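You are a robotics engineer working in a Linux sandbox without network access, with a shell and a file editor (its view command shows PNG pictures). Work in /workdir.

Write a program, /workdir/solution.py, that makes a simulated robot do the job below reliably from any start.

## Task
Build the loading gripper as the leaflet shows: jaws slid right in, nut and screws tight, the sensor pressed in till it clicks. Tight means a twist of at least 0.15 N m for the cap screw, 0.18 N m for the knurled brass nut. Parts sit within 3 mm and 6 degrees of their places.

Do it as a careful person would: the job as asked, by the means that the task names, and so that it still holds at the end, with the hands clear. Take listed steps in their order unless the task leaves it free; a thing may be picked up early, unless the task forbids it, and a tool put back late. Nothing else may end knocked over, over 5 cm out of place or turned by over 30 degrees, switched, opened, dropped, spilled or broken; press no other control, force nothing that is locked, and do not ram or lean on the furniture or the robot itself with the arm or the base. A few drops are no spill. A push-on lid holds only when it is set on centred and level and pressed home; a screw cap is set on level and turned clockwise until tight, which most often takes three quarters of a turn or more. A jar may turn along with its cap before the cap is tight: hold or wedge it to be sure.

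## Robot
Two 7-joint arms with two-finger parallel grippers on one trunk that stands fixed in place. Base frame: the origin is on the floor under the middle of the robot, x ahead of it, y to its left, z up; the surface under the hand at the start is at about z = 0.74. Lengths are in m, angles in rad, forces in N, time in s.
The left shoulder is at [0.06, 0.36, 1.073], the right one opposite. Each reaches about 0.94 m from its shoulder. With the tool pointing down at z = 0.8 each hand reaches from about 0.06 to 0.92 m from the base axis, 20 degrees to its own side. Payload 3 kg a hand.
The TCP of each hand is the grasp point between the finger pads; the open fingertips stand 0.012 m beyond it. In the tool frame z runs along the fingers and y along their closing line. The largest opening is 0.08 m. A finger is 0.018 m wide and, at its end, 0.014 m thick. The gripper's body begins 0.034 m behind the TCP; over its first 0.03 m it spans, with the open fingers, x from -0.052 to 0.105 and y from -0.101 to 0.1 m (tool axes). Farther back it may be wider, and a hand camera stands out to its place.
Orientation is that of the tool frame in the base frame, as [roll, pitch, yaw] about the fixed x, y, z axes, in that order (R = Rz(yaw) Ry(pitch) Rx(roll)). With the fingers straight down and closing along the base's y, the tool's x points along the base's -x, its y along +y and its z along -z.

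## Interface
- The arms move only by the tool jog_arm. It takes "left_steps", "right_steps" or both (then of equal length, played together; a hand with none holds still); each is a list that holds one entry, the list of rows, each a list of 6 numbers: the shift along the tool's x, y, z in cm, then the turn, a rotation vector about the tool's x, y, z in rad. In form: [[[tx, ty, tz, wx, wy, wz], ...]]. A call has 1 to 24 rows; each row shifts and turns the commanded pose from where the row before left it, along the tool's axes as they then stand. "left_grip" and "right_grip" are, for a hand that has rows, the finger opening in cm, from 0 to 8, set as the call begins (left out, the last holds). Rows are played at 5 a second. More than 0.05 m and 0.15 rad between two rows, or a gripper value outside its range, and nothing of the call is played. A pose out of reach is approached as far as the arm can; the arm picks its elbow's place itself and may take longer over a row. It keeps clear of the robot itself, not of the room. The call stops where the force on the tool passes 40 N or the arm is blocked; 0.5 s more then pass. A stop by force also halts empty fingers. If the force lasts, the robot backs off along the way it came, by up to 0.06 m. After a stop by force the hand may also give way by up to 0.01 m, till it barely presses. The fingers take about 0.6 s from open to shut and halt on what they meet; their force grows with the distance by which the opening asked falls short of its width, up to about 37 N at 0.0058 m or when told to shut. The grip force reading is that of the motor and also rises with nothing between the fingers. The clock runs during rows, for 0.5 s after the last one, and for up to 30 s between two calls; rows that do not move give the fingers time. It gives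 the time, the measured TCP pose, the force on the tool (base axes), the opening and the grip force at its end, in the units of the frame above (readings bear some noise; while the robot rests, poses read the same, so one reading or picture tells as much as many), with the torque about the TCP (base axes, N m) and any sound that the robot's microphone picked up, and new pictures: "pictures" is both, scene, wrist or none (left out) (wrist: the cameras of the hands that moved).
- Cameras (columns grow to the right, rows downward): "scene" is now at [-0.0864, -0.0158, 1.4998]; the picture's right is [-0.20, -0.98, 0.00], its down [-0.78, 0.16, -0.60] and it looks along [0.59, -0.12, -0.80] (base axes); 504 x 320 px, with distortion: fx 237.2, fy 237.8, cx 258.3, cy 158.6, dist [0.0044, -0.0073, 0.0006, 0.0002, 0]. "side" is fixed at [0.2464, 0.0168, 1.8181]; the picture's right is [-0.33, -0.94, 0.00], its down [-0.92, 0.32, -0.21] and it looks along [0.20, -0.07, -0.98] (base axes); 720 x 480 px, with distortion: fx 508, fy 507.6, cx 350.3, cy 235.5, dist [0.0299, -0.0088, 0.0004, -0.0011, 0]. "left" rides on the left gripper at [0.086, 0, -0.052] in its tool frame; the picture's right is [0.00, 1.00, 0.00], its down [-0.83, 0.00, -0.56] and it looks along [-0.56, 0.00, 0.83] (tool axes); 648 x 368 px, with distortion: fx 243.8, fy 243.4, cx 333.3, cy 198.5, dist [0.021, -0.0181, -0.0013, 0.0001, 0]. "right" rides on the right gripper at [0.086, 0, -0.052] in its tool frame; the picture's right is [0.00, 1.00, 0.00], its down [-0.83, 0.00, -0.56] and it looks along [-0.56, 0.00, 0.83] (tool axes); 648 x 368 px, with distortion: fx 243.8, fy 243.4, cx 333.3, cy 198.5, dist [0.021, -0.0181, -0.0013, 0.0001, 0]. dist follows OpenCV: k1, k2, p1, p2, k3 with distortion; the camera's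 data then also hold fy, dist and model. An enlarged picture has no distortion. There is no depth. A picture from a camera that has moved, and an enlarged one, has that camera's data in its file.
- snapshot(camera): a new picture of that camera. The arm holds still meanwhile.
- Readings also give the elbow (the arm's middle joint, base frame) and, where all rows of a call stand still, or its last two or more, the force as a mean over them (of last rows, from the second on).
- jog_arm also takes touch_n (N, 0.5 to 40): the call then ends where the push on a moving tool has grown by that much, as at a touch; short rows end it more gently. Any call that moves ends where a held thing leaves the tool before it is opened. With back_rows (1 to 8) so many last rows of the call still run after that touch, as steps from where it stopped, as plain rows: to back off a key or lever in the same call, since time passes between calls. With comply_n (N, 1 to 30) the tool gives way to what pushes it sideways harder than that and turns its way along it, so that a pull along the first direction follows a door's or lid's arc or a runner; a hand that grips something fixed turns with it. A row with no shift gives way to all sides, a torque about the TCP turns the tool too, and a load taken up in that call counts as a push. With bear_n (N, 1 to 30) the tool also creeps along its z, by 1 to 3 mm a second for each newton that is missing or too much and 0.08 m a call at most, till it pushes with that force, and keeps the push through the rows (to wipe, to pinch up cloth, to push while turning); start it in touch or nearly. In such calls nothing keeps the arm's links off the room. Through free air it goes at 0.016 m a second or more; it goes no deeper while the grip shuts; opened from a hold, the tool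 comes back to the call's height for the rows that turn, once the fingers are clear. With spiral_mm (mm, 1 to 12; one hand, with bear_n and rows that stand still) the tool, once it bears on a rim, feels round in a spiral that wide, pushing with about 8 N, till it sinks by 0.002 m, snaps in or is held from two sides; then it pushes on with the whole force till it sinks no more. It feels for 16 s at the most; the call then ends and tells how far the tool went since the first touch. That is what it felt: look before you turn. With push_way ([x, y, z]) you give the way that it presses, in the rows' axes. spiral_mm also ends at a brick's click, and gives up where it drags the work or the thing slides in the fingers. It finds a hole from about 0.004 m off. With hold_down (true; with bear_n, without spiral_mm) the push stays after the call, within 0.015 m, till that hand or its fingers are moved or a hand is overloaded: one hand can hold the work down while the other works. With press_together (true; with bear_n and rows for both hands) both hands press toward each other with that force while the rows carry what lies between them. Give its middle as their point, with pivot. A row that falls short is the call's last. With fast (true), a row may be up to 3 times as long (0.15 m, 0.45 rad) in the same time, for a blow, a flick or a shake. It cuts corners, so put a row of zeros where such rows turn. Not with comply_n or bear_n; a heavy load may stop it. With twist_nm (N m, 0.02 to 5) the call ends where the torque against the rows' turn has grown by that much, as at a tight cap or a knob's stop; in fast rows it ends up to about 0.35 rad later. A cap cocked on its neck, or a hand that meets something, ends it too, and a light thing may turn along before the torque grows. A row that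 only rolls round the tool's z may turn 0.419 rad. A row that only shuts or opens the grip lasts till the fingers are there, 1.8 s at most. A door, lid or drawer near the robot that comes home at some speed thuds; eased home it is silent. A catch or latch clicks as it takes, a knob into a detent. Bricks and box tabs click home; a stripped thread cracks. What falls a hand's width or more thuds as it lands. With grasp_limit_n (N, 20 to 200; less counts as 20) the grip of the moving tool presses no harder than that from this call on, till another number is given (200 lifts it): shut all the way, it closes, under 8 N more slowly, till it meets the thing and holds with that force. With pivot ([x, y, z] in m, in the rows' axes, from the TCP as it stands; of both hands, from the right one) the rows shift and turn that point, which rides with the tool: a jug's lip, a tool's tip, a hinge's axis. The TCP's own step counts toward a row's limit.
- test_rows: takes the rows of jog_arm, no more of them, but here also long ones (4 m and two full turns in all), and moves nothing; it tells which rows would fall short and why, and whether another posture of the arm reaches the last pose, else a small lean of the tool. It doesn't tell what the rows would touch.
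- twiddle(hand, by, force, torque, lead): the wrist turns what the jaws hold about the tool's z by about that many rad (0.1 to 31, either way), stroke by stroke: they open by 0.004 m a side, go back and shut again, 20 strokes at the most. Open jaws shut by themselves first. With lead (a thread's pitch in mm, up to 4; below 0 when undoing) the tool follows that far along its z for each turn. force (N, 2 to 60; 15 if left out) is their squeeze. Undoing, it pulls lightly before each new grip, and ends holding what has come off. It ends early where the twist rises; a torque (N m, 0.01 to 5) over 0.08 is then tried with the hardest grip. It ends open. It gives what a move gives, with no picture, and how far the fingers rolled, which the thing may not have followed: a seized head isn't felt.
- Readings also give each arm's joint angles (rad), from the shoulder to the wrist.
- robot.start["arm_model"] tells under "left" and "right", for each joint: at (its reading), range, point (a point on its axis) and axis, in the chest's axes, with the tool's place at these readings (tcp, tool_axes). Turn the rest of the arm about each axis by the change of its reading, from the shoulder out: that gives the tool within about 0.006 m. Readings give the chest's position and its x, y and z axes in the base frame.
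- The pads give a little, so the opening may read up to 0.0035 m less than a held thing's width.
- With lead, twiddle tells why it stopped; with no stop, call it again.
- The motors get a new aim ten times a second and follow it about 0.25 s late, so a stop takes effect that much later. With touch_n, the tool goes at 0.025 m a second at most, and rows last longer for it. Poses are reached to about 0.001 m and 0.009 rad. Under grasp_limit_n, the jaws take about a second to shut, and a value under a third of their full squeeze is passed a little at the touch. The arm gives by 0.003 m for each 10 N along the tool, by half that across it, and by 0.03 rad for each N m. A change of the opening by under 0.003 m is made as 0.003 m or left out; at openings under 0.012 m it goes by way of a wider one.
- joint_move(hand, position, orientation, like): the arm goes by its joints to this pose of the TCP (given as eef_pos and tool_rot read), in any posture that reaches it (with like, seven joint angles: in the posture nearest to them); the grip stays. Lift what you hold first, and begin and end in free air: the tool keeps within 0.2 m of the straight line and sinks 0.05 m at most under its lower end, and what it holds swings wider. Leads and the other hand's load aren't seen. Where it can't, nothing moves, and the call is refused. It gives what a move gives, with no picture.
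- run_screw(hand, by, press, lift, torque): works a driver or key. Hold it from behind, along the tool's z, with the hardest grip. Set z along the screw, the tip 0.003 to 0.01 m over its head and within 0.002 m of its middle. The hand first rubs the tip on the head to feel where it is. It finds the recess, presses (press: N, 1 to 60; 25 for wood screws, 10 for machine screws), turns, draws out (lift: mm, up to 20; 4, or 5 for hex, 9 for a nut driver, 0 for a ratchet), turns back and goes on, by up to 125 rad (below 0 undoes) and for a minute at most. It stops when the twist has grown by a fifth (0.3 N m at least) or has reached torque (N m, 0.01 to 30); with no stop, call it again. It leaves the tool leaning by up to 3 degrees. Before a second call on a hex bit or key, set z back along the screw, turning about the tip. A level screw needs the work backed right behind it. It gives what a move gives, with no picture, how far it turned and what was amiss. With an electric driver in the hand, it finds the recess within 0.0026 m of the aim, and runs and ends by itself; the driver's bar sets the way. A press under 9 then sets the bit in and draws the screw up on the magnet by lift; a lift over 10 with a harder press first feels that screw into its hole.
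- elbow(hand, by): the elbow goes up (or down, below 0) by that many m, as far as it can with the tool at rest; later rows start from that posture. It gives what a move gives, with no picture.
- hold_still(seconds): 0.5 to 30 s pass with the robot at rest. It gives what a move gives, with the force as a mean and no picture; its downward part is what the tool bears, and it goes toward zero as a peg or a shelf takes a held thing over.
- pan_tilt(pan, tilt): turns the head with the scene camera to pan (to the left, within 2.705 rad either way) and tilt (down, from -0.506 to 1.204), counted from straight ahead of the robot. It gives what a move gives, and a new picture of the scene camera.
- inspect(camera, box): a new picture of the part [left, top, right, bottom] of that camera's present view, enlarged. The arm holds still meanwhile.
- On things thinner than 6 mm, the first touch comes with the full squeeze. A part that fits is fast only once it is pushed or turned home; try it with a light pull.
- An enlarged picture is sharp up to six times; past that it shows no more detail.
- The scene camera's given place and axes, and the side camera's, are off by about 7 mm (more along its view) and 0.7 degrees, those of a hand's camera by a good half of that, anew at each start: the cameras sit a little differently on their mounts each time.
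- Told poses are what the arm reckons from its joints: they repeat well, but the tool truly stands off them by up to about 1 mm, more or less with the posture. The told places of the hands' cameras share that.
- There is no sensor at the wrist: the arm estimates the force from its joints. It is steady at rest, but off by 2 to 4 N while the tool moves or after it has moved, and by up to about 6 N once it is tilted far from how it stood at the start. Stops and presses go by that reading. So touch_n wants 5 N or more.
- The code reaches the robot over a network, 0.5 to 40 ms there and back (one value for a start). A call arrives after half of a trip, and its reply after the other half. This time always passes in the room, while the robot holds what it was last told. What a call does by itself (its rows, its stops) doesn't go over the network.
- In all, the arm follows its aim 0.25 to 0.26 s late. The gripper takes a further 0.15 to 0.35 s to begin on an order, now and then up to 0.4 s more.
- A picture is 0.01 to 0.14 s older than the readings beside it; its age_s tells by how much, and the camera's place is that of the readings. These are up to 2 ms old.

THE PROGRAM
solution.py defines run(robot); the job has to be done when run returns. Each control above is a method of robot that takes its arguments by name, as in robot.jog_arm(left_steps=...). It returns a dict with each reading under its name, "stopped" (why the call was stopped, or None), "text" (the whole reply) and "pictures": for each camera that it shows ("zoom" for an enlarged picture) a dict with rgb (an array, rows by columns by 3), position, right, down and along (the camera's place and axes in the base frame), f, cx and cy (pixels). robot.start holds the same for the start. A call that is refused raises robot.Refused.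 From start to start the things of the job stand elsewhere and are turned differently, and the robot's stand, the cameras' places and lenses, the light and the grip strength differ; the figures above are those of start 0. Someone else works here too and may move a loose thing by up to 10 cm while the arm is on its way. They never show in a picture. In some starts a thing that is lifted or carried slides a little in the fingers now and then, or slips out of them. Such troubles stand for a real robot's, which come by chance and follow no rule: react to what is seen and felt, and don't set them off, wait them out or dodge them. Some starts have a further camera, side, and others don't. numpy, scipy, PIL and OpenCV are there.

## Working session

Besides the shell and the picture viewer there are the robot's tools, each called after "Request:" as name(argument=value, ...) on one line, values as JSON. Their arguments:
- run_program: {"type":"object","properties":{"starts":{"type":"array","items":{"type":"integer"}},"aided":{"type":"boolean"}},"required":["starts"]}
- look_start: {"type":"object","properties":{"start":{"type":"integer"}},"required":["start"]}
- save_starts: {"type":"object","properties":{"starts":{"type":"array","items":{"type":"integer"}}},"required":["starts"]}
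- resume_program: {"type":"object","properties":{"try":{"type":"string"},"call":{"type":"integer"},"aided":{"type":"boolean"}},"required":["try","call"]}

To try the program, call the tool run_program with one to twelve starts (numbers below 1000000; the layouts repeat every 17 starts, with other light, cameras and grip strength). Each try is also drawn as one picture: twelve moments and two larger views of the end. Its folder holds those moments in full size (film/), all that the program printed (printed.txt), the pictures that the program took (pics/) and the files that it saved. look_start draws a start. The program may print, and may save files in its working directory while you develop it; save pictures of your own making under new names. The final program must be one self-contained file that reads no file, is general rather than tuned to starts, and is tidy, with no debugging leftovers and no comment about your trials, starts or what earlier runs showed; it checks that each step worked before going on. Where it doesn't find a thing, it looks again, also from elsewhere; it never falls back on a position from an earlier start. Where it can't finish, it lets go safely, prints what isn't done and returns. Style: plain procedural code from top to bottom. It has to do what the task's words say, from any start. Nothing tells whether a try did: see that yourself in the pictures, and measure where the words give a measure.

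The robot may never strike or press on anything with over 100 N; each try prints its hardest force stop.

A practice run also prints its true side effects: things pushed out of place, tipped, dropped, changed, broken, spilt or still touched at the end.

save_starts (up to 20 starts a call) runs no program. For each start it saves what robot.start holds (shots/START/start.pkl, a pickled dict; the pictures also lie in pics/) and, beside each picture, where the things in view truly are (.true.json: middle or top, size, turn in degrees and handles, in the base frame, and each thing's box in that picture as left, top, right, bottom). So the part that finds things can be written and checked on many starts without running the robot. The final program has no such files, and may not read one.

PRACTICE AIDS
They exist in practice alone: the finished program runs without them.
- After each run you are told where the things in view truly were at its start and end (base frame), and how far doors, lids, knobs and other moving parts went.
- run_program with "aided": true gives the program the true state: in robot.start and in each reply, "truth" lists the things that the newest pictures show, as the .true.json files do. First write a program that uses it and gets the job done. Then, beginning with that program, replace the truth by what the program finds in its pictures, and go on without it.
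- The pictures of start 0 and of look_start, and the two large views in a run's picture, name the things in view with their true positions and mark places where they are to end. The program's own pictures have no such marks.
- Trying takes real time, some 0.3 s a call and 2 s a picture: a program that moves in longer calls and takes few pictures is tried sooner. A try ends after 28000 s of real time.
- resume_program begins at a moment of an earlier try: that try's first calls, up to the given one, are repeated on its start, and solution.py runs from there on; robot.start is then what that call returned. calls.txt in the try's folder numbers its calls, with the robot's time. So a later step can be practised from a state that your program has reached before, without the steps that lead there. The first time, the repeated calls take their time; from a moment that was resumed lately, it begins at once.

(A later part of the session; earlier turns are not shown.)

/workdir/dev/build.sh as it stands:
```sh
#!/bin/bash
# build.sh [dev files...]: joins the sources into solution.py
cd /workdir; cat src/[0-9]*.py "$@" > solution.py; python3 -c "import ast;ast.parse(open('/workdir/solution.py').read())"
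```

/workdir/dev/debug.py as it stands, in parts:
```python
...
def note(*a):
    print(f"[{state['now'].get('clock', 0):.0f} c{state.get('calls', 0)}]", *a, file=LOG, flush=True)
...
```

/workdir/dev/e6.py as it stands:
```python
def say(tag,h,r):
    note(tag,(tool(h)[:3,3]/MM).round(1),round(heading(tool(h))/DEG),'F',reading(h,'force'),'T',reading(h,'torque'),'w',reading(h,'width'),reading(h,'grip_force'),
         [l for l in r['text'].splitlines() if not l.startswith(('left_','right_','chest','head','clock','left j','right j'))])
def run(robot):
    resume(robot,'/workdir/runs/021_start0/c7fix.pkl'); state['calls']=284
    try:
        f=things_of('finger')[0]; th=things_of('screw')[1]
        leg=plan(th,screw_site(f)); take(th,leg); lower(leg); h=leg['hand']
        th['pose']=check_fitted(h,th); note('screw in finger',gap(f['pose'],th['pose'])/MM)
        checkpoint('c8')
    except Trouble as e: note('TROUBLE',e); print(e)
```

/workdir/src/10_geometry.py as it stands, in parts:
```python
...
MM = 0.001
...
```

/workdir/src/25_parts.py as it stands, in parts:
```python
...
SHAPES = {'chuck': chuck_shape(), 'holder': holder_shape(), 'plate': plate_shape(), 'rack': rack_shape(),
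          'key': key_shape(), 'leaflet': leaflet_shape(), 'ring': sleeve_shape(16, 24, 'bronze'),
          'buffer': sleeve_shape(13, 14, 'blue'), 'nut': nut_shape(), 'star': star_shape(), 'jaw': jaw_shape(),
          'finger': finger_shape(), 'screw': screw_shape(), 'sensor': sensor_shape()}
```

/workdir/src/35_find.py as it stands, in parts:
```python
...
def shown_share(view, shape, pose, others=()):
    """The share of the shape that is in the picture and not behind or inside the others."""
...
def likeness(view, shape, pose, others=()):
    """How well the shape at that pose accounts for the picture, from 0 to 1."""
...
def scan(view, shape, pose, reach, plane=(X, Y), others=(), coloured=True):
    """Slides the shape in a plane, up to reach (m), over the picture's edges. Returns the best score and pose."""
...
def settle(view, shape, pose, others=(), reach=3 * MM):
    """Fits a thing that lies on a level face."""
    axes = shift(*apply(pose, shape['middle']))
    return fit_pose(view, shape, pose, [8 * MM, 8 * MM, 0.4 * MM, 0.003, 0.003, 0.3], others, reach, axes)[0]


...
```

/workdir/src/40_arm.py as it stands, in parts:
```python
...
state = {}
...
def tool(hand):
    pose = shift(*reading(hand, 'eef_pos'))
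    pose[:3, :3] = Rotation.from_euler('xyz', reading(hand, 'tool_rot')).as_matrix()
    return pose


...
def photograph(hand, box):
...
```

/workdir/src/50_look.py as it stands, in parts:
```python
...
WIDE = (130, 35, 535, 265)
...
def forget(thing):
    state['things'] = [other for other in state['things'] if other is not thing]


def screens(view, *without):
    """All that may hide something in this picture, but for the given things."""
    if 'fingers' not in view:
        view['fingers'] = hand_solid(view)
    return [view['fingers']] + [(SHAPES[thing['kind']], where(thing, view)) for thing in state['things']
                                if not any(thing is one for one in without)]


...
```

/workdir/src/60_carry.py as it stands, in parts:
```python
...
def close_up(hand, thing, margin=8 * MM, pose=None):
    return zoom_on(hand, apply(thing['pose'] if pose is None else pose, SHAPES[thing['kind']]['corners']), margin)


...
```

```bash
cd /workdir; cat src/55_plan.py src/70_steps.py
```

```text
# ---------------------------------------------------------------- choosing hand and grip

# Ways to hold each kind: a point on it (mm), the closing line, the width there (mm), the angles (degrees) about that line
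# at which the hand may come, the places on the pads (x, z in mm) for that point, and a cost.
LEANS, ALL_ROUND = (0, -15, 15, -30, 30, -45, 45), range(-180, 180, 15)
DEEP, TIP = [(0, 4), (0, 7)], [(0, 7), (-4.5, 7.5), (4.5, 7.5)]
HOLDS = {'ring': [((0, 0, 17), Y, 32, LEANS, DEEP, 0), ((0, 0, 12), Y, 32, range(-60, 61, 15), DEEP, 0.5)],
         'buffer': [((0, 0, 7.5), Y, 26, range(-60, 61, 15), [(0, 5.5)] + TIP, 0)],
         'nut': [((0, 0, 6.5), Y, 26.6, range(-60, 61, 15), TIP, 0)],
         'star': [((0, 0, 9.5), Y, 24, (0,), [(0, 8)], 0), ((0, 0, 10), Y, 24, LEANS[1:5], [(-4, 9), (4, 9)], 1.5),
                  ((30, 0, 2.5), Y, 9.6, ALL_ROUND, [(0, 10), (-7, 10), (7, 10)], 2)],
         'jaw': [((0, 0, 22), Y, 18.1, LEANS, [(0, 6)] + TIP[1:], 0), ((12, 0, 22), Y, 18.1, LEANS, [(0, 6)] + TIP[1:], 0.4),
                 ((-12, 0, 22), Y, 18.1, LEANS[:1], [(0, 6)], 0.8), ((0, 0, 15), X, 52, ALL_ROUND, TIP, 1)],
         'finger': [((-21.5, 0, 36), Y, 22, range(-75, 76, 15), DEEP[:1], 0), ((4, 0, 5.5), Y, 22, LEANS, TIP, 0.5),
                    ((-21.5, 0, 18), Y, 22, ALL_ROUND, TIP, 1), ((-3, 0, 5), X, 46, ALL_ROUND, TIP, 1)],
         'screw': [((0, 0, 21), Y, 13, np.arange(-180, 180, 7.5), [(0, 9), (-3, 9), (3, 9), (-5, 9), (5, 9)], 0),
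                   ((0, 0, 12.8), (-0.164, 0, 0.986), 26.2, LEANS[:5], [(0, 8.7), (-5, 9.5), (5, 9.5)], 1)],
         'sensor': [((0, 0, 37), Y, 15.8, np.arange(-112.5, 113, 7.5), [(0, 3)] + TIP, 0),
                    ((0, 0, 23), Z, 46.5, LEANS[:5], [(0, 7), (-5, 8), (5, 8)], 1.5)]}
PLAY = 5 * MM  # between each open finger and the thing
SPINS = [turn(Z * angle * DEG) for angle in range(0, 360, 15)]


def make_grips(kind):
    """Tool poses in the thing's axes that leave the thing itself clear of the hand."""
    grips, shape = [], SHAPES[kind]
    cloud = np.vstack([shape['edges'][:, :3], shape['corners']])
    for point, line, width, angles, spots, cost in HOLDS[kind]:
        line = unit(np.array(line, float))
        square = -Z if abs(line[2]) < 0.5 else np.cross(line, Y)
        boxes = np.array(finger_boxes((width + 0.7) * MM, width * MM + 2 * PLAY) + HAND_BOXES) * MM
        for angle in angles:
            for closing in (line, -line):
                axes, coming = shift(*np.array(point) * MM), apply(turn(line * angle * DEG), square)
                axes[:3, :3] = np.c_[np.cross(closing, coming), closing, coming]
                for x, z in spots:
                    pose = axes @ shift(-x * MM, 0, -z * MM)
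                    local = apply(inv(pose), cloud)[:, None]
                    if not ((local > boxes[..., 0]) & (local < boxes[..., 1])).all(2).any():
                        grips.append((pose, width * MM, cost + 0.05 * abs(x) + 0.03 * z, angle == 0 and line[1] == 1, x * MM))
    return dict(zip(('pose', 'width', 'cost', 'straight', 'aside'), map(np.array, zip(*grips))))


GRIPS = {kind: make_grips(kind) for kind in HOLDS}


def alike(kind, pose):
    """All the poses in which the thing looks and works the same."""
    period = KINDS[kind][2]
    if period:
        return [pose @ turn(Z * angle * DEG) for angle in range(0, 360, period)]
    if abs(pose[2, 2]) < 0.9:
        pose = pose @ turn(Z * np.arctan2(pose[2, 1], pose[2, 0]))
    flipped = [pose @ shift(z=2 * SHAPES[kind]['middle'][2]) @ turn(X * np.pi)] if kind in ('ring', 'buffer', 'nut') else []
    return [one @ spin for one in [pose] + flipped for spin in SPINS]


def site(poses, lifts=(0,), **more):
    """A place where a thing is taken or left.

    lifts: heights over it (mm) at which the thing may be let go; sweep: other poses, relative to the thing's, that the hand
    passes there; grips: a test for the grips that will do; on: the thing that it lies on."""
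    return {'poses': np.array(poses), 'lifts': lifts, 'sweep': [np.eye(4)], 'grips': None, 'on': None, **more}


def crowding(poses, widths, reliefs):
    """A cost for how near the hand comes to other things in each pose; endless where it would touch."""
    costs = np.zeros(len(poses))
    for width in set(widths):
        rows = np.flatnonzero(widths == width)
        fingers = headroom(reliefs, carried(poses[rows], box_points(finger_boxes(width, width + 2 * PLAY), 3))) > 0.45 * MM
        costs[rows] = np.array([np.inf, 2, 0.8, 0.25, 0])[fingers.sum(1)]
    rows = np.flatnonzero(np.isfinite(costs))
    palm = headroom(reliefs[1:], carried(poses[rows], PALM_POINTS))
    costs[rows] += np.where(palm[:, 0] < 0.5 * MM, np.inf, np.clip(1 - palm[:, 1] / (8 * MM), 0, 2) + 0.4 * (palm[:, 2] < 8 * MM))
    return costs


def hover_over(pose):
    return raised(pose, max(0.06, state['table'] + 0.19 - pose[2, 3]))


def rate(kind, place, reliefs, wanted=None):
    """For each hand and grip: the cost of holding the thing at that place, the thing's pose then, and the joint angles."""
    grips = GRIPS[kind]
    count = len(grips['pose'])
    wanted = np.ones((2, count), bool) if wanted is None else wanted
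    tools = place['poses'][:, None] @ grips['pose']
    fit = (tools[..., 2, 2] < -np.cos(77 * DEG)) & (np.abs(tools[..., 2, 1]) < 0.2) & wanted.any(0)
    if place['grips']:
        fit &= place['grips'](grips, tools)
    ways, rows = np.nonzero(fit)
    poses, costs = place['poses'][ways], np.full(len(rows), np.inf)
    for lift in place['lifts']:
        todo = np.flatnonzero(~np.isfinite(costs))
        poses[todo] = raised(place['poses'][ways[todo]], lift * MM)
        costs[todo] = 0.08 * lift + np.max([crowding(poses[todo] @ step @ grips['pose'][rows[todo]], grips['width'][rows[todo]],
                                                     reliefs) for step in place['sweep']], axis=0)
    tilts = np.arccos(np.clip(-tools[ways, rows, 2, 2], -1, 1))
    costs += grips['cost'][rows] / 2 + 0.5 * tilts + 1.1 * tilts ** 2
    best = {'cost': np.full((2, count), np.inf), 'pose': np.zeros((2, count, 4, 4)), 'joints': np.zeros((2, count, 7)), 'site': place}
    for h, hand in enumerate(HANDS):
        free = np.flatnonzero(np.isfinite(costs) & wanted[h, rows])
        if not len(free):
            continue
        held = grips['pose'][rows[free]]
        joints, margin = postures(hand, poses[free] @ held)
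        for other in [poses[free] @ step @ held for step in place['sweep'][1:]] + [np.array([*map(hover_over, poses[free] @ held)])]:
            margin = np.minimum(margin, postures(hand, other, joints, 14)[1])
        margin[headroom(reliefs[-1:], arm_points(hand, joints))[:, 0] < 0] = -1
        total = np.where(margin < 0.06, np.inf, costs[free] + 3 * np.maximum(0.45 - margin, 0) + 0.08 * np.abs(joints[:, 6] - 0.8))
        for i in np.argsort(-total):
            best['cost'][h, rows[free[i]]], best['pose'][h, rows[free[i]]] = total[i], poses[free[i]]
            best['joints'][h, rows[free[i]]] = joints[i]
    return best


def rack_sites(thing):
    if thing['kind'] not in ('screw', 'sensor') or thing['at'] == 'rack':
        return []
    return [site(alike(thing['kind'], seat), (0.5, 4, 7, 9, 11), on=rack, at='rack', entry=(RACK_TOP * MM + state['table'] - seat[2, 3]))
            for rack in things_of('rack') for seat in rack_seats(thing['kind'], rack['pose'])
            if all(np.linalg.norm((other['pose'] - seat)[:2, 3]) > 10 * MM for other in things_of('screw', 'sensor', at='rack'))]


def table_sites(thing, reliefs, spots=2):
    """Open places on the table, in front of the body and on the thing's side of it, with the thing turned every way."""
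    kind, body, sites = thing['kind'], pose_of('chuck')[:2, 3], []
    room = cv2.distanceTransform(np.uint8(reliefs[0] == 0), cv2.DIST_L2, 3) * MM
    grid = body + np.stack(np.meshgrid(np.arange(-0.19, 0.03, 0.01), np.arange(-0.32, 0.33, 0.01)), -1).reshape(-1, 2)
    room = room[tuple(np.int32((grid - RELIEF_CORNER) / MM).T)] - SHAPES[kind]['radius']
    aims = [(0.47, 0), (0.48, 0.22 * np.sign(thing['pose'][1, 3]))][:spots]
    lying = [face for face in FACES[kind] if abs(apply(turn(rotvec(thing['pose'])), unit(np.array(face)))[2] + 1) < 0.02]
    faces = FACES[kind][:1] + (FACES[kind][1:4] if kind in ('jaw', 'finger') and lying != FACES[kind][:1] else [])
    for aim in aims:
        spot = grid[np.argmax(np.minimum(room, 0.06) - 0.2 * np.linalg.norm(grid - aim, axis=1))]
        for face in faces:
            rest = resting(kind, face)
            for yaw in range(0, max(KINDS[kind][2] if abs(rest[2, 2]) > 0.999 else 360, 1), 60):
                sites.append(site(alike(kind, shift(*spot, state['table']) @ turn(Z * yaw * DEG) @ rest), (0.3,), at='table', entry=0))
    return sites


def plan(thing, goal):
    """The first leg of the cheapest way to the goal: hand, grip, and the ratings of its two ends."""
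    kind, reliefs = thing['kind'], relief(thing)
    start, end = rate(kind, site(alike(kind, thing['pose'])), reliefs), rate(kind, goal, reliefs)
    start['cost'] += [[0.3 * (np.linalg.norm(gap(tool(hand), parking(hand))[:3]) < 0.05)] for hand in HANDS]
    ends, togo = [end], [0.0]
    for enough, more in ((5, []), (12, rack_sites(thing)), (np.inf, None)):
        ends += [rate(kind, place, reliefs) for place in (table_sites(thing, reliefs) if more is None else more)]
        togo += [np.inf] * (len(ends) - len(togo))
        for _ in range(3):
            togo = [0.0] + [min(np.min(a['cost'] + b['cost']) + 3 + rest for b, rest in zip(ends, togo)) for a in ends[1:]]
        totals = np.array([start['cost'] + b['cost'] + rest for b, rest in zip(ends, togo)])
        if totals.min() < enough:
            i, h, g = np.unravel_index(totals.argmin(), totals.shape)
            note('plan', kind, HANDS[h], 'to', ends[i]['site']['at'], round(totals.min(), 2), start['cost'][h, g].round(2), ends[i]['cost'][h, g].round(2),
                 'tilts', [round(np.arccos(min(1, -(e['pose'][h, g] @ GRIPS[kind]['pose'][g])[2, 2])) / DEG) for e in (start, ends[i])], 'grip', GRIPS[kind]['pose'][g][:3, 3] / MM)
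            return {'hand': HANDS[h], 'grip': GRIPS[kind]['pose'][g], 'width': GRIPS[kind]['width'][g], 'site': ends[i]['site'],
                    'from': start['pose'][h, g], 'from joints': start['joints'][h, g],
                    'to': ends[i]['pose'][h, g], 'to joints': ends[i]['joints'][h, g]}
    raise Trouble(f'no hand can take the {kind} to its place')


# ---------------------------------------------------------------- the steps of the leaflet

def slots():
    return [pose_of('chuck') @ turn(Z * angle * DEG) for angle in (0, 120, 240)]


def post_site(kind, height, lifts):
    poses = [pose_of('chuck') @ shift(z=height * MM) @ turn(Z * np.pi / 3) @ spin for spin in SPINS[::8 if kind == 'star' else 1]]
    return site(poses, lifts, on=things_of('chuck')[0], at='fitted', entry=(50.5 - height) * MM)


def jaw_site(slot):
    return site([slot @ shift(42 * MM)], sweep=[shift(x * MM) for x in (0, 25, 52)], on=things_of('chuck')[0], at='fitted', entry=0, above=0.08)


def nut_site():
    return site([pose_of('chuck') @ shift(z=60 * MM) @ spin for spin in SPINS], on=things_of('chuck')[0], at='fitted', entry=3.1 * MM,
                sweep=[turn(-Z * angle) for angle in (0, 1.0, 2.0, 3.0)], grips=lambda grips, tools: grips['straight'] & (grips['aside'] == 0))


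def finger_site(jaw):
    return site([jaw['pose'] @ shift(6 * MM, 0, 27 * MM)], (0.2,), on=jaw, at='fitted', entry=7 * MM)


STROKE = 33 * DEG


def screw_site(finger):
    return site(alike('screw', finger['pose'] @ shift(z=-1 * MM)), (0, 2), on=finger, at='fitted', entry=10.5 * MM)


def sensor_site():
    holder = things_of('holder')[0]
    return site(alike('sensor', holder['pose'] @ shift(z=39 * MM)), (0, 3, 6), on=holder, at='fitted', entry=15 * MM)
```

```bash
cd /workdir; cat src/60_carry.py; cat dev/e4.py; cat dev/e7.py; cat dev/env.py
```

```text
# ---------------------------------------------------------------- taking and leaving things

def arrive(hand, target, speed=0.1, **options):
    """A straight move in free air."""
    for _ in range(3):
        reply = move(hand, target, speed, **options)
        if reply['stopped']:
            raise Trouble(f'the {hand} hand met something: {reply["stopped"]}')
        miss = gap(tool(hand), target)
        note('  arrive', _, miss / MM)
        if np.linalg.norm(miss[:3]) < 1.1 * MM + speed / 100 and np.linalg.norm(miss[3:]) < 0.011:
            return
        state['aim'][hand] = tool(hand)
        options.pop('opening', None)
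    if np.linalg.norm(miss[:3]) > 2.5 * MM:
        raise Trouble(f'the {hand} hand cannot get there')


def creep(hand, target, speed, force=8.0):
    """A slow straight move that ends at a touch. Returns how far the hand stayed short of the target."""
    reply = move(hand, target, speed, touch_n=force)
    note('  creep', gap(tool(hand), target) / MM, reading(hand, 'force'), (reply['stopped'] or '')[:60], heard(reply))
    return np.linalg.norm(gap(tool(hand), target)[:3])


def grip(hand, opening, squeeze=200):
    jog(hand, [STILL], opening, grasp_limit_n=squeeze)
    return float(reading(hand, 'width'))


def heard(reply):
    return str(reply.get('sound', '')) + ' '.join(line for line in reply['text'].splitlines() if 'sound' in line.lower())


def close_up(hand, thing, margin=8 * MM, pose=None):
    return zoom_on(hand, apply(thing['pose'] if pose is None else pose, SHAPES[thing['kind']]['corners']), margin)


def resight_body(hand):
    """Measures the body afresh with this hand's camera; all that sits on it follows. Returns the picture."""
    chuck, shape = things_of('chuck')[0], SHAPES['chuck']
    view = zoom_on(hand, apply(chuck['pose'], shape['corners'][shape['corners'][:, 2] >= 0]), 0)
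    seen, share = fit_pose(view, shape, chuck['pose'], [1 * MM, 1 * MM, 1 * MM, 0.001, 0.001, 0.01], screens(view, chuck), 2 * MM)
    note('  body', gap(chuck['pose'], seen) / MM, round(share, 2))
    if share > 0.35:
        change = seen @ inv(chuck['pose'])
        for thing in state['things']:
            if thing['at'] == 'fitted' or thing['kind'] in ('chuck', 'holder', 'plate'):
                thing['pose'] = change @ thing['pose']
    return view


def review(hand):
    """Looks whether the loose things in view are still where they were. Returns whether any has gone or come."""
    view, changed = photograph(hand, WIDE), False
    for thing in [thing for thing in state['things'] if thing['at'] in ('table', 'rack')]:
        shape, others = SHAPES[thing['kind']], screens(view, thing)
        if thing['at'] == 'table' and shown_share(view, shape, thing['pose'], others) > 0.85:
            seen = settle(view, shape, thing['pose'], others)
            score = likeness(view, shape, seen, others)
            if score < 0.3:
                note('  gone', thing['kind'], score)
                forget(thing)
                changed = True
    return changed


def sight_loose(hand, thing):
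    """Measures a loose thing from near by. Returns the move that leads from its old pose to the new."""
    view, shape = close_up(hand, thing), SHAPES[thing['kind']]
    others = screens(view, thing)
    starts = [thing['pose'], scan(view, shape, thing['pose'], 6 * MM, others=others, coloured=False)[1]]
    poses = [settle(view, shape, settle(view, shape, start, others), others, 1 * MM) for start in starts]
    score, seen = max(((edge_share(view, shape, pose, others), pose) for pose in poses), key=lambda pair: pair[0])
    if abs(seen[2, 2]) > 0.99:
        seen = unspun(thing['kind'], seen, thing['pose'])
    note('  sight', thing['kind'], gap(thing['pose'], seen) / MM, round(score, 2))
    show(view, shape, seen, others)
    if score < 0.35:
        forget(thing)
        raise Trouble(f'the {thing["kind"]} is not where it was')
    change, thing['pose'] = seen @ inv(thing['pose']), seen
    return change


def take(thing, leg):
    hand, pose = leg['hand'], leg['from']
    travel(hand, hover_over(pose @ leg['grip']), leg['from joints'])
    if review(hand):
        raise Trouble('things have been moved')
    pose = sight_loose(hand, thing) @ pose
    tip = apply(pose @ leg['grip'], [(x, 0, 12 * MM) for x in (-9 * MM, 9 * MM)])[:, 2].min()
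    over = apply(pose, SHAPES[thing['kind']]['corners'])[:, 2].max() + 8 * MM - tip
    arrive(hand, raised(pose @ leg['grip'], over), 0.15, opening=leg['width'] + 2 * PLAY)
    pose = sight_loose(hand, thing) @ pose
    grasp = pose @ leg['grip']
    arrive(hand, raised(grasp, over - 4 * MM), 0.03)
    if creep(hand, raised(grasp, 3 * MM), 0.025) > 2 * MM or creep(hand, grasp, 0.005) > 2 * MM:
        raise Trouble(f'the fingers came down on something by the {thing["kind"]}')
    aside = gap(tool(hand), grasp)[:3] * [1, 0, 1]
    width = grip(hand, 0, 20 if thing['kind'] == 'buffer' else 200)
    note('  grip', width / MM, reading(hand, 'grip_force'), reading(hand, 'force'))
    if not leg['width'] - 4 * MM < width < leg['width'] + 1.5 * MM:
        raise Trouble(f'the fingers missed the {thing["kind"]}')
    state['held'][hand] = (thing, shift(*aside) @ inv(leg['grip']))
    thing['at'] = 'hand'
    lifted = raised(grasp, 0.02)
    jog(hand, rows_to(state['aim'][hand], lifted, 0.035) + rows_to(lifted, hover_over(grasp), 0.1))
    sight_held(hand)


def sight_held(hand):
    """Measures how the held thing sits in the fingers."""
    thing, hold = state['held'][hand]
    shape = SHAPES[thing['kind']]
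    view = close_up(hand, thing, 5 * MM, tool(hand) @ hold)
    others, pads, pose = screens(view, thing), view['tool'] @ shift(z=7 * MM), view['tool'] @ hold

    def fitted(start):
        seen = fit_pose(view, shape, start, [2 * MM, 0.3 * MM, 2 * MM, 0.01, 0.06, 0.01], others, 1 * MM, pads)[0]
        return edge_share(view, shape, seen, others), seen
    score, seen = fitted(pose)
    first = score
    if score < 0.85:
        tried = [scan(view, shape, pads @ turn(Y * angle * DEG) @ inv(pads) @ pose, 7 * MM, pads[:3, [0, 2]].T, others, False)
                 for angle in range(-24, 25, 4)]
        score, seen = max([(score, seen)] + [fitted(start) for start in best_of(tried, 3)], key=lambda pair: pair[0])
    seen = unspun(thing['kind'], seen, pose)
    note('  held', gap(pads, seen @ inv(pose) @ pads) / MM, round(first, 2), round(score, 2), reading(hand, 'width') / MM)
    show(view, shape, seen, others)
    state['held'][hand] = (thing, inv(view['tool']) @ seen)


def let_go(hand, pose, at):
    """Opens the fingers on a thing that then rests at this pose, and draws the hand up."""
    thing = state['held'].pop(hand)[0]
    grip(hand, reading(hand, 'width') + 2 * PLAY + 1 * MM)
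    thing.update(pose=pose, at=at)
    move(hand, raised(tool(hand), 0.02), 0.05)
    move(hand, hover_over(tool(hand)), 0.15, opening=0.06)


def bring(leg):
    """Carries the held thing over its place and measures both. Returns the thing's pose for letting go, and at rest."""
    hand, place = leg['hand'], leg['site']
    base = place['on'] or {'pose': np.eye(4), 'at': 'table', 'kind': None}
    local, lift = inv(base['pose']) @ leg['to'], leg['to'][2, 3] - place['poses'][0][2, 3]
    travel(hand, raised(leg['to'] @ leg['grip'], max(place['entry'] - lift, 0) + place.get('above', 0.045)), leg['to joints'])
    if base['at'] in ('fixed', 'fitted'):
        view = resight_body(hand)
    if base['kind'] not in (None, 'chuck'):
        view = close_up(hand, base, 4 * MM)
        shape, others = SHAPES[base['kind']], screens(view, base)
        seen = fit_pose(view, shape, base['pose'], [1 * MM, 1 * MM, 0.3 * MM, 0.002, 0.002, 0.02], others, 2 * MM)[0]
        note('  base', base['kind'], gap(base['pose'], seen) / MM, round(edge_share(view, shape, seen, others), 2))
        show(view, shape, seen, others)
        base['pose'] = seen
    sight_held(hand)
    return base['pose'] @ local, raised(base['pose'] @ local, -lift)


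def downward(hand):
    return (-tool(hand)[2, :3]).tolist()


def enter(hand, mouth, depth):
    """Takes the held thing that far into or over what takes it, feeling for the way if it lands on the rim.

    mouth is the tool's pose when the two just meet. Returns the sideways shift that the tool was led by."""
    arrive(hand, raised(mouth, 2.5 * MM), 0.04)
    if creep(hand, raised(mouth, -depth), 0.005, 10) > depth - 2.5 * MM:
        reply = jog(hand, [STILL] * 3, bear_n=9, spiral_mm=3.5, push_way=downward(hand))
        note('  spiral', (tool(hand) - mouth)[:3, 3] / MM, reply['text'].splitlines()[-1])
        if mouth[2, 3] - tool(hand)[2, 3] < 2.5 * MM:
            raise Trouble('it does not go in')
    aside = (tool(hand) - mouth)[:2, 3]
    return shift(*aside * (np.linalg.norm(aside) > 0.7 * MM))


def lower(leg):
    """Sets the held thing down or puts it over or into what takes it."""
    hand, (pose, rest) = leg['hand'], bring(leg)
    back = inv(state['held'][hand][1])
    mouth, end = raised(rest, leg['site']['entry']) @ back, pose @ back
    way = mouth[2, 3] - end[2, 3]
    if way > 4 * MM:
        end = enter(hand, mouth, min(way, 6 * MM)) @ end
    else:
        arrive(hand, raised(end, 4 * MM), 0.04)
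    if way > 12 * MM and creep(hand, raised(end, 3 * MM), 0.02, 14) > 3 * MM:
        raise Trouble('it does not go down')
    if tool(hand)[2, 3] > end[2, 3] + 0.5 * MM and creep(hand, end, 0.005, 10) > 2.5 * MM:
        raise Trouble('it does not go home')
    let_go(hand, rest, leg['site']['at'])


def slide_in(leg):
    """Sets the held jaw's nose on the ledge and slides it along its slot to the ring."""
    hand, pose = leg['hand'], bring(leg)[0]
    back = inv(state['held'][hand][1])
    arrive(hand, pose @ shift(51 * MM, 0, 3 * MM) @ back, 0.05)
    creep(hand, pose @ shift(51 * MM, 0, -0.3 * MM) @ back, 0.005)
    for out, speed in ((40, 0.007), (22, 0.02), (3, 0.02), (-1.5, 0.004)):
        if creep(hand, pose @ shift(out * MM, 0, -0.3 * MM) @ back, speed, 14) > 3 * MM:
            raise Trouble('the jaw sticks')
    let_go(hand, pose, 'fitted')


def check_fitted(hand, thing):
    resight_body(hand)
    view, shape = close_up(hand, thing), SHAPES[thing['kind']]
    others = screens(view, thing)
    seen = fit_pose(view, shape, thing['pose'], [2 * MM, 2 * MM, 2 * MM, 0.01, 0.01, 0.1], others, 3 * MM)[0]
    note('  fitted', thing['kind'], gap(thing['pose'], seen) / MM, round(edge_share(view, shape, seen, others), 2))
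    show(view, shape, seen, others)
    return seen


def deliver(kind, goal, put):
    thing = [thing for thing in things_of(kind) if thing['at'] != 'fitted'][0]
    while thing['at'] != 'fitted':
        leg = plan(thing, goal())
        take(thing, leg)
        (put if leg['site']['at'] == 'fitted' else lower)(leg)
    thing['pose'] = check_fitted(leg['hand'], thing)
    return thing
def run(robot):
    begin(robot)
    survey(); checkpoint('c0')
    try:
        deliver('ring',lambda:post_site('ring',0,(0.5,4,6,8,10)),lower); checkpoint('c1')
        for i in range(3):
            deliver('jaw',lambda:jaw_site(slots()[i]),slide_in); checkpoint(f'c2{i}')
        deliver('buffer',lambda:post_site('buffer',24,(0.5,4)),lower); checkpoint('c3')
        deliver('star',lambda:post_site('star',38,(0.3,)),lower); checkpoint('c4')
    except Trouble as e: note('TROUBLE',e); print(e)
def run(robot):
    resume(robot,'/workdir/runs/014_start0/c0.pkl'); state['calls']=33
    for h,P in (('left',shift(0.58,-0.02,0.92)@turn(Z*1.0)@DOWN),('right',shift(0.58,-0.12,0.92)@turn(Z*0.7)@turn(Y*0.4)@DOWN)):
        travel(h,P); aim=P.copy()
        def J(rows,tag,**kw):
            nonlocal aim
            for r in rows: aim=aim@nudge(r)
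            jog(h,rows,**kw); note(f'{tag:10s}',(gap(aim,tool(h))/MM).round(1),reading(h,'joint angles'),reading(h,'force'))
        def D(z,n=1): return [np.r_[0,0,z*MM,0,0,0]]*n
        note('jm',(gap(aim,tool(h))/MM).round(1),reading(h,'joint angles'))
        J(D(0),'still');J(D(0),'still');J(D(0,10),'still10')
        for s in (1,2,4,8):
            for sg in (1,1,-1,-1): J(D(sg*s),f'z{sg*s}')
        J(D(1,10),'z1x10');J(D(0,3),'still');J(D(-1,10),'z-1x10');J(D(2,10),'z2x10');J(D(-2,10),'z-2x10')
        J(D(1,10),'t z1x10',touch_n=10);J(D(-1,10),'t z-1x10',touch_n=10)
        J(D(-20,2)+D(20,2),'updown');J(D(-20,2)+D(20,2)+D(0,2),'updown0')
        for i in range(4): J(D(-2)+D(2),'hop')
        for i in range(3): J([np.r_[0,0,0,0,0,.03],np.r_[0,0,0,0,0,-.03]],'wiggle')
        for i in range(3): J([np.r_[2*MM,0,0,0,0,0]]*5,'x2x5')
        r=call('hold_still',seconds=2); note('hold',(gap(aim,tool(h))/MM).round(1))
    print(r['text'])
import sys,glob,pickle,time,json,os
for f in sorted(glob.glob('/workdir/src/[0-9]*.py')): exec(compile(open(f).read(),f,'exec'))
np.set_printoptions(precision=3,suppress=True,linewidth=170)
NAMES={'base jaw':'jaw','gripper finger':'finger','bronze ring':'ring','blue buffer':'buffer','pusher star':'star','cap screw':'screw','knurled brass nut':'nut','green sensor':'sensor','screw rack':'rack','key stand':'key'}
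def survey(n):
    f=sorted(glob.glob(f'/workdir/runs/*_start{n}/survey.pkl'))[-1]
    o,t=pickle.load(open(f,'rb')); vs=[]
    for s in o:
        v=make_view(s['pic']); v.update(hand=s['hand'],tool=s['tool'],opening=0.08); vs.append(v)
    return vs,[(NAMES[x['name']],np.array(x['centre']),x) for x in t if x['name'] in NAMES]
def save(ims,cols,W=None,name='a'):
    if W: ims=[cv2.resize(i,(W,i.shape[0]*W//i.shape[1]),interpolation=cv2.INTER_AREA if W<i.shape[1] else cv2.INTER_CUBIC) for i in ims]
    H=max(i.shape[0] for i in ims); Wm=max(i.shape[1] for i in ims); ims=[cv2.copyMakeBorder(i,0,H-i.shape[0],0,Wm-i.shape[1],0) for i in ims]
    while len(ims)%cols: ims.append(np.zeros_like(ims[0]))
    cv2.imwrite(f'/workdir/v/{name}.png',np.vstack([np.hstack(ims[i:i+cols]) for i in range(0,len(ims),cols)]))
def overlay(view,items,z=2,others=()):
    im=cv2.resize((255*(view['rgb'][...,::-1]/255)**0.8).astype(np.uint8),None,fx=z,fy=z,interpolation=cv2.INTER_CUBIC)
    for shape,pose in items:
        p,t=seen_edges(view,shape,pose,others)
        if len(p):
            px,n,o,s=find_edges(view,pose,p,t,3); m,w=choose_edges(o,s,1.0)
            for (u,v),mm,ww in zip(px,m,w):
                cv2.circle(im,(int(((u+.5)*z-.5)*16),int(((v+.5)*z-.5)*16)),12,(0,255,0) if abs(mm)<1.5 and ww>.1 else (255,0,255),-1,cv2.LINE_AA,4)
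    return im
def note(*a): print(*a)
def keep(*a): pass
def restore(f):
    d,st,tr=pickle.load(open(f,'rb')); state.update(st); state['now']=st['start']; return d,tr
def prep(v):
    w=make_view(dict(rgb=v['rgb'],right=X,down=Y,along=Z,position=Z,f=v['f'],cx=0,cy=0)); w.update(v); return w
def shot(f):
    v,kind,pose,things,held=pickle.load(open(f,'rb')); v=prep(v)
    near=min([t for t in things if t[0]==kind],key=lambda t:np.linalg.norm((t[1]-pose)[:3,3])+(t[2]!='hand')*(v['hand'] in held and held[v['hand']][0]==kind))
    others=[hand_solid(v)]+[(SHAPES[k],p if a!='hand' else v['tool']@held[v['hand']][1]) for k,p,a in things if p is not near[1] and (a!='hand' or v['hand'] in held)]
    return v,kind,pose,others,near[2]
```

```bash
cd /workdir; ls runs runs/021_start0 runs/021_start0/film v shots | head -150; cat shots/0/pics/*side*.true.json 2>/dev/null | head -c 5000
```

```text
runs:
002_start0
003_start0
004_start0
005_start0
006_start0
007_start0
008_start0
009_start0
010_start0
011_start0
011_start10
011_start14
011_start2
011_start7
011_start8
012_start1
012_start11
012_start12
012_start13
012_start15
012_start16
012_start3
012_start4
012_start5
012_start6
012_start9
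013_start0
013_start8
014_start0
015_start0
016_start0
017_start0
018_start0
019_start0
020_start0
021_start0
022_start0

runs/021_start0:
c6.pkl
c7.pkl
c7fix.pkl
calls.txt
film
film.png
log.txt
pics
printed.txt
s0210.jpg
s0210.pkl
s0212.jpg
s0212.pkl
s0215.jpg
s0215.pkl
s0217.jpg
s0217.pkl
s0223.jpg
s0223.pkl
s0226.jpg
s0226.pkl
s0227.jpg
s0227.pkl
s0235.jpg
s0235.pkl
s0239.jpg
s0239.pkl
s0241.jpg
s0241.pkl
s0247.jpg
s0247.pkl
s0251.jpg
s0251.pkl
s0252.jpg
s0252.pkl
s0260.jpg
s0260.pkl
s0263.jpg
s0263.pkl
s0265.jpg
s0265.pkl
s0271.jpg
s0271.pkl
s0275.jpg
s0275.pkl
s0276.jpg
s0276.pkl
s0284.jpg
s0284.pkl
solution.py

runs/021_start0/film:
00_195s.png
01_206s.png
02_218s.png
03_230s.png
04_242s.png
05_279s.png
06_346s.png
07_407s.png
08_429s.png
09_452s.png
10_476s.png
11_489s.png

shots:
0
1
10
11
12
13
14
15
16
2
3
4
5
6
7
8
9

v:
a.png
b.png
bodyfit.pkl
leaf.png
o1.txt
o2.txt
side0.png
side1.png
side2.png
{"time_s": 0.0, "things": [{"name": "base jaw", "centre": [0.61, 0.056, 0.757], "size": [0.052, 0.026, 0.034], "yaw": 103.0, "tilt": 0, "foot_top_z": [0.74, 0.774], "box": [266, 177, 293, 200]}, {"name": "gripper finger", "centre": [0.346, 0.01, 0.765], "size": [0.047, 0.022, 0.05], "yaw": -73.0, "tilt": 0, "foot_top_z": [0.74, 0.79], "box": [327, 284, 351, 305]}, {"name": "base jaw", "centre": [0.527, 0.054, 0.757], "size": [0.052, 0.026, 0.034], "yaw": 45.0, "tilt": 0, "foot_top_z": [0.74, 0.774], "box": [280, 212, 305, 233]}, {"name": "gripper finger", "centre": [0.441, 0.242, 0.765], "size": [0.047, 0.022, 0.05], "yaw": -120.0, "tilt": 0, "foot_top_z": [0.74, 0.79], "box": [203, 279, 233, 296]}, {"name": "base jaw", "centre": [0.513, 0.163, 0.757], "size": [0.052, 0.026, 0.034], "yaw": -36.0, "tilt": 0, "foot_top_z": [0.74, 0.774], "box": [237, 231, 257, 259]}, {"name":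 "gripper finger", "centre": [0.522, 0.292, 0.765], "size": [0.047, 0.022, 0.05], "yaw": -138.0, "tilt": 0, "foot_top_z": [0.74, 0.79], "box": [169, 248, 200, 271]}, {"name": "bronze ring", "centre": [0.522, -0.184, 0.752], "size": [0.032, 0.032, 0.024], "yaw": 47.0, "tilt": 0, "foot_top_z": [0.74, 0.764], "box": [389, 181, 404, 198]}, {"name": "blue buffer", "centre": [0.384, 0.171, 0.747], "size": [0.026, 0.026, 0.014], "yaw": -87.0, "tilt": 0, "foot_top_z": [0.74, 0.754], "box": [254, 297, 268, 310]}, {"name": "pusher star", "centre": [0.42, -0.188, 0.747], "size": [0.081, 0.072, 0.013], "yaw": -148.0, "tilt": 0, "foot_top_z": [0.74, 0.753], "box": [391, 219, 425, 256]}, {"name": "cap screw", "centre": [0.588, -0.203, 0.745], "size": [0.013, 0.013, 0.025], "yaw": 140.0, "tilt": 79, "foot_top_z": [0.735, 0.756], "box": [388, 154, 398, 166]}, {"name": "cap screw", "centre": [0.414, -0.303, 0.745], "size": [0.013, 0.013, 0.025], "yaw": 37.0, "tilt": 79, "foot_top_z": [0.735, 0.756], "box": [462, 212, 469, 224]}, {"name": "cap screw", "centre": [0.562, -0.339, 0.745], "size": [0.013, 0.013, 0.025], "yaw": 153.0, "tilt": 79, "foot_top_z": [0.735, 0.756], "box": [449, 146, 460, 157]}, {"name": "knurled brass nut", "centre": [0.442, -0.463, 0.746], "size": [0.027, 0.027, 0.012], "yaw": 117.0, "tilt": 0, "foot_top_z": [0.74, 0.752], "box": [521, 176, 534, 189]}, {"name": "green sensor", "centre": [0.565, -0.5, 0.749], "size": [0.019, 0.019, 0.046], "yaw": 10.0, "tilt": 94, "foot_top_z": [0.737, 0.762], "box": [513, 125, 525, 136]}, {"name": "cross-handled hex key", "centre": [0.652, -0.345, 0.798], "size": [0.072, 0.018, 0.105], "yaw": -83.0, "tilt": 0, "foot_top_z": [0.746, 0.851], "box": [434, 85, 466, 111]}, {"name": "screw rack", "centre": [0.51, -0.34, 0.754], "size": [0.17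, 0.04, 0.028], "yaw": -90.0, "tilt": 0, "foot_top_z": [0.74, 0.768], "box": [425, 149, 506, 194]}]}
```

View /workdir/start0/pics/000_side.png

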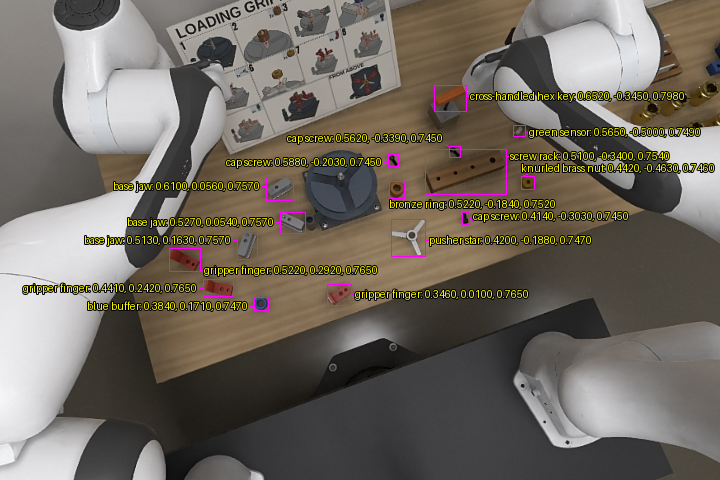

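View /workdir/v/leaf.png

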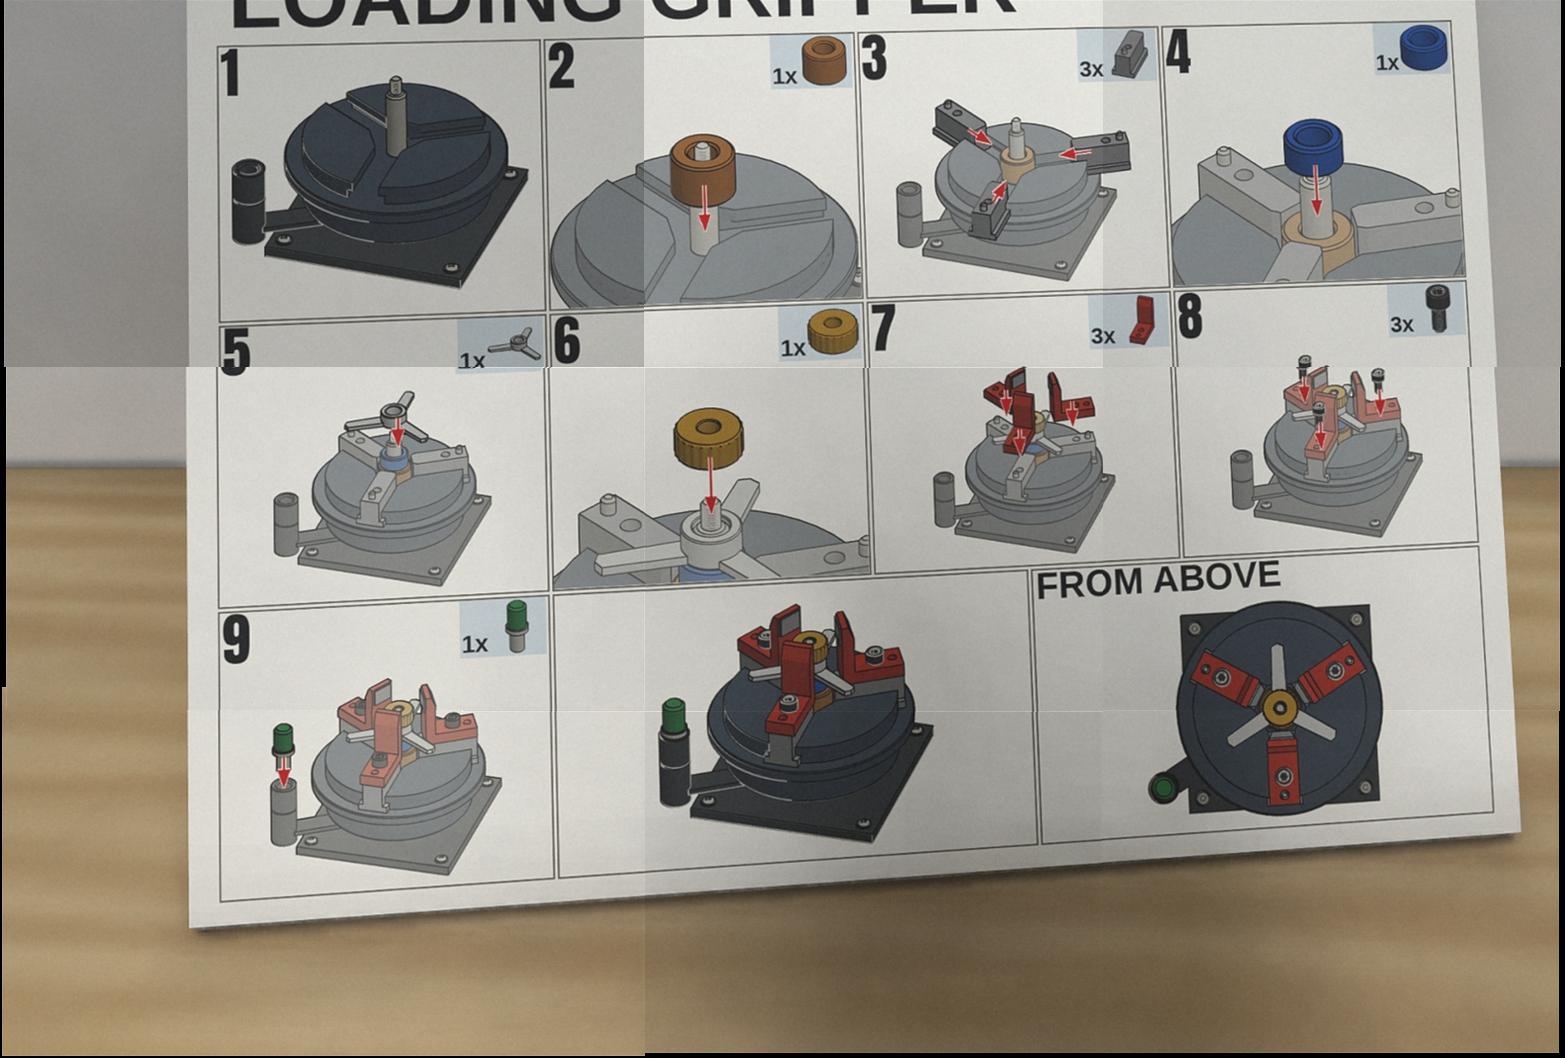

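```bash
cd /workdir; sed 's/  */ /g' runs/021_start0/log.txt | cut -c1-200 | tail -50; cat runs/022_start0/log.txt; cat runs/021_start0/printed.txt | tail -30
```

```text
[418 c218] arrive 0 [-0.356 -0.343 0.239 -1.453 -1.478 -0.827]
[420 c219] creep [-0.033 -0.183 0.109 -1.453 0.522 -0.824] [-1. -0.8 1.2] 
[421 c220] creep [-0.073 -0.046 -0.291 -1.453 -1.478 -0.827] [-1.3 -0.6 1.6] 
[422 c221] grip 21.6 36.7 [-1.3 -0.6 1.6]
[424 c223] held [ 0.019 -0.304 0.247 -1.543 2.154 1.428] 0.85 0.85 21.6
[429 c225] body [ 0.251 -0.582 0.177 0.297 -0.022 1.02 ] 0.93
[429 c226] base jaw [ 0.276 0.167 -0.049 -0.021 0.06 -4.78 ] 0.98
[429 c227] held [ 0.055 0.011 -0.042 -1.008 0.533 -2.555] 0.9 0.9 21.6
[431 c228] arrive 0 [ 0.165 0.085 -0.556 3.525 1.738 -1.016]
[433 c229] creep [ 0.577 0.193 -0.058 3.525 1.738 -1.016] [-0.1 -0.4 0.1] 
[434 c230] creep [ 0.787 -0.044 0.141 3.525 1.738 -1.016] [-0.3 -0.4 -0.4] 
[437 c234] body [-0.376 0.264 -0.366 0.238 0.059 -2.526] 0.97
[437 c235] fitted finger [ 1.009 0.176 -0.674 0.88 -7.705 3.039] 0.87
[437 c235] CHECKPOINT c7
[437 c235] plan finger left to fitted 0.7 0.36 0.34 tilts [0, 0] grip [-21.5 0. 40. ]
[443 c239] sight finger [-1.315 0.916 -1.124 -0.748 -3.743 9.269] 0.87
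[444 c240] arrive 0 [-0.074 -0.3 0.102 -0.311 -0.316 -3.174]
[444 c241] sight finger [0.028 0.105 0.631 1.572 2.133 0.775] 0.88
[445 c242] arrive 0 [-0.043 -0.533 -0.075 1.258 -2.452 -3.949]
[447 c243] creep [-0.202 -0.808 0.563 1.258 -2.452 -3.949] [-0.4 0.6 0.5] 
[448 c244] creep [-0.201 -0.808 0.363 1.258 -2.452 -3.949] [ 0. -0.8 -0.2] 
[449 c245] grip 21.6 37.3 [ 0. -0.2 -0.8]
[452 c247] held [ 1.183 -0.249 -0.476 0.373 -16.017 0.291] 0.82 0.89 21.6
[456 c250] body [-0.861 -0.379 0.94 -0.423 0.044 -5.835] 0.92
[456 c251] base jaw [ 0.475 -0.185 -0.341 -0.139 1.26 4.002] 0.89
[456 c252] held [-0.141 0.053 0.094 -2.385 20.599 -1.239] 0.77 0.77 21.6
[458 c253] arrive 0 [ 0.222 0.016 0.391 3.707 -1.501 4.34 ]
[460 c254] creep [ 0.322 -0.084 0.491 3.707 -1.501 4.34 ] [ 2.3 -0.3 1.4] 
[461 c255] creep [ 0.019 -0.184 -0.108 3.707 -1.501 4.34 ] [2.6 0. 1.5] 
[464 c259] body [ 0.213 0.377 -0.505 0.081 -0.235 4.844] 0.91
[464 c260] fitted finger [-0.241 -0.11 -0.357 -2.709 3.606 -2.477] 0.8
[464 c260] CHECKPOINT c7
[464 c260] plan finger left to fitted 0.63 0.19 0.44 tilts [0, 1] grip [-21.5 0. 40. ]
[467 c263] sight finger [ 0.417 0.512 -0.612 -0.605 -7.286 -0.23 ] 0.86
[469 c264] arrive 0 [-0.149 -0.57 0.213 -1.942 -5.325 1.746]
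[469 c265] sight finger [ 0.384 0.404 0.429 -0.497 -0.563 3.577] 0.94
[470 c266] arrive 0 [-0.139 -0.738 0.592 -1.452 -5.89 -3.829]
[471 c267] creep [-0.278 0.055 0.307 -1.436 -5.891 -1.829] [2.2 0.3 1.2] 
[472 c268] creep [-0.343 -0.069 0.607 -1.436 -5.891 -1.829] [2.2 0.7 1.4] 
[474 c269] grip 21.6 37.1 [2.3 0.7 1.6]
[476 c271] held [ 0.443 -0.189 -0.173 1.846 -5.522 -4.237] 0.88 0.88 21.6
[479 c274] body [-0.293 0.783 1.379 0.217 0.465 4.777] 0.93
[479 c275] base jaw [ -0.623 -0.249 0.345 0.05 -0.346 -12.2 ] 0.73
[479 c276] held [-0.11 -0.021 0.102 -0.45 0.251 0.958] 0.89 0.89 21.6
[481 c277] arrive 0 [-0.088 -0.457 -0.123 1.228 6.279 5.378]
[484 c278] creep [ 0.868 0.31 2.672 1.233 9.27 -2.625] [ 2.4 -2. 4. ] 
[484 c279] creep [ 0.136 -0.039 0.976 3.237 4.273 -1.616] [ 4.3 -1.5 2. ] 
[489 c283] body [ 1.244 -0.382 1.166 0.378 -0.034 -5.112] 0.62
[489 c284] fitted finger [ -0.494 -0.489 -1.051 -1.229 3.099 -36.475] 0.36
[489 c284] CHECKPOINT c7
[489 c284] plan screw left to fitted 2.61 0.49 2.11 tilts [21, 60] grip [-7.794  0.    25.5  ]
[495 c287]   gone sensor 0.2882030084021861
[495 c287] TROUBLE things have been moved
```

```bash
cd /workdir; python3 - <<'E'
s=open('src/60_carry.py').read()
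a=s.index('def review(hand):'); b=s.index('def sight_loose')
s=s[:a]+'''def still_there(view, thing):
    shape, others = SHAPES[thing['kind']], screens(view, thing)
    if shown_share(view, shape, thing['pose'], others) < 0.85:
        return True
    starts = (thing['pose'], scan(view, shape, thing['pose'], 7 * MM, others=others)[1])
    return any(likeness(view, shape, settle(view, shape, start, others), others) > 0.25 for start in starts)


def review(hand):
    """Looks whether the loose things near by are still where they were. Returns those that have gone."""
    view = photograph(hand, WIDE)
    near = [thing for thing in state['things'] if thing['at'] == 'table' and np.linalg.norm((thing['pose'] - tool(hand))[:2, 3]) < 0.22]
    gone = [thing for thing in near if not still_there(view, thing) and not still_there(close_up(hand, thing, 15 * MM), thing)]
    for thing in gone:
        note('  gone', thing['kind'])
        forget(thing)
    return gone


'''+s[b:]
open('src/60_carry.py','w').write(s)
E
dev/build.sh dev/debug.py dev/e6.py
```

```text
(no output)
```

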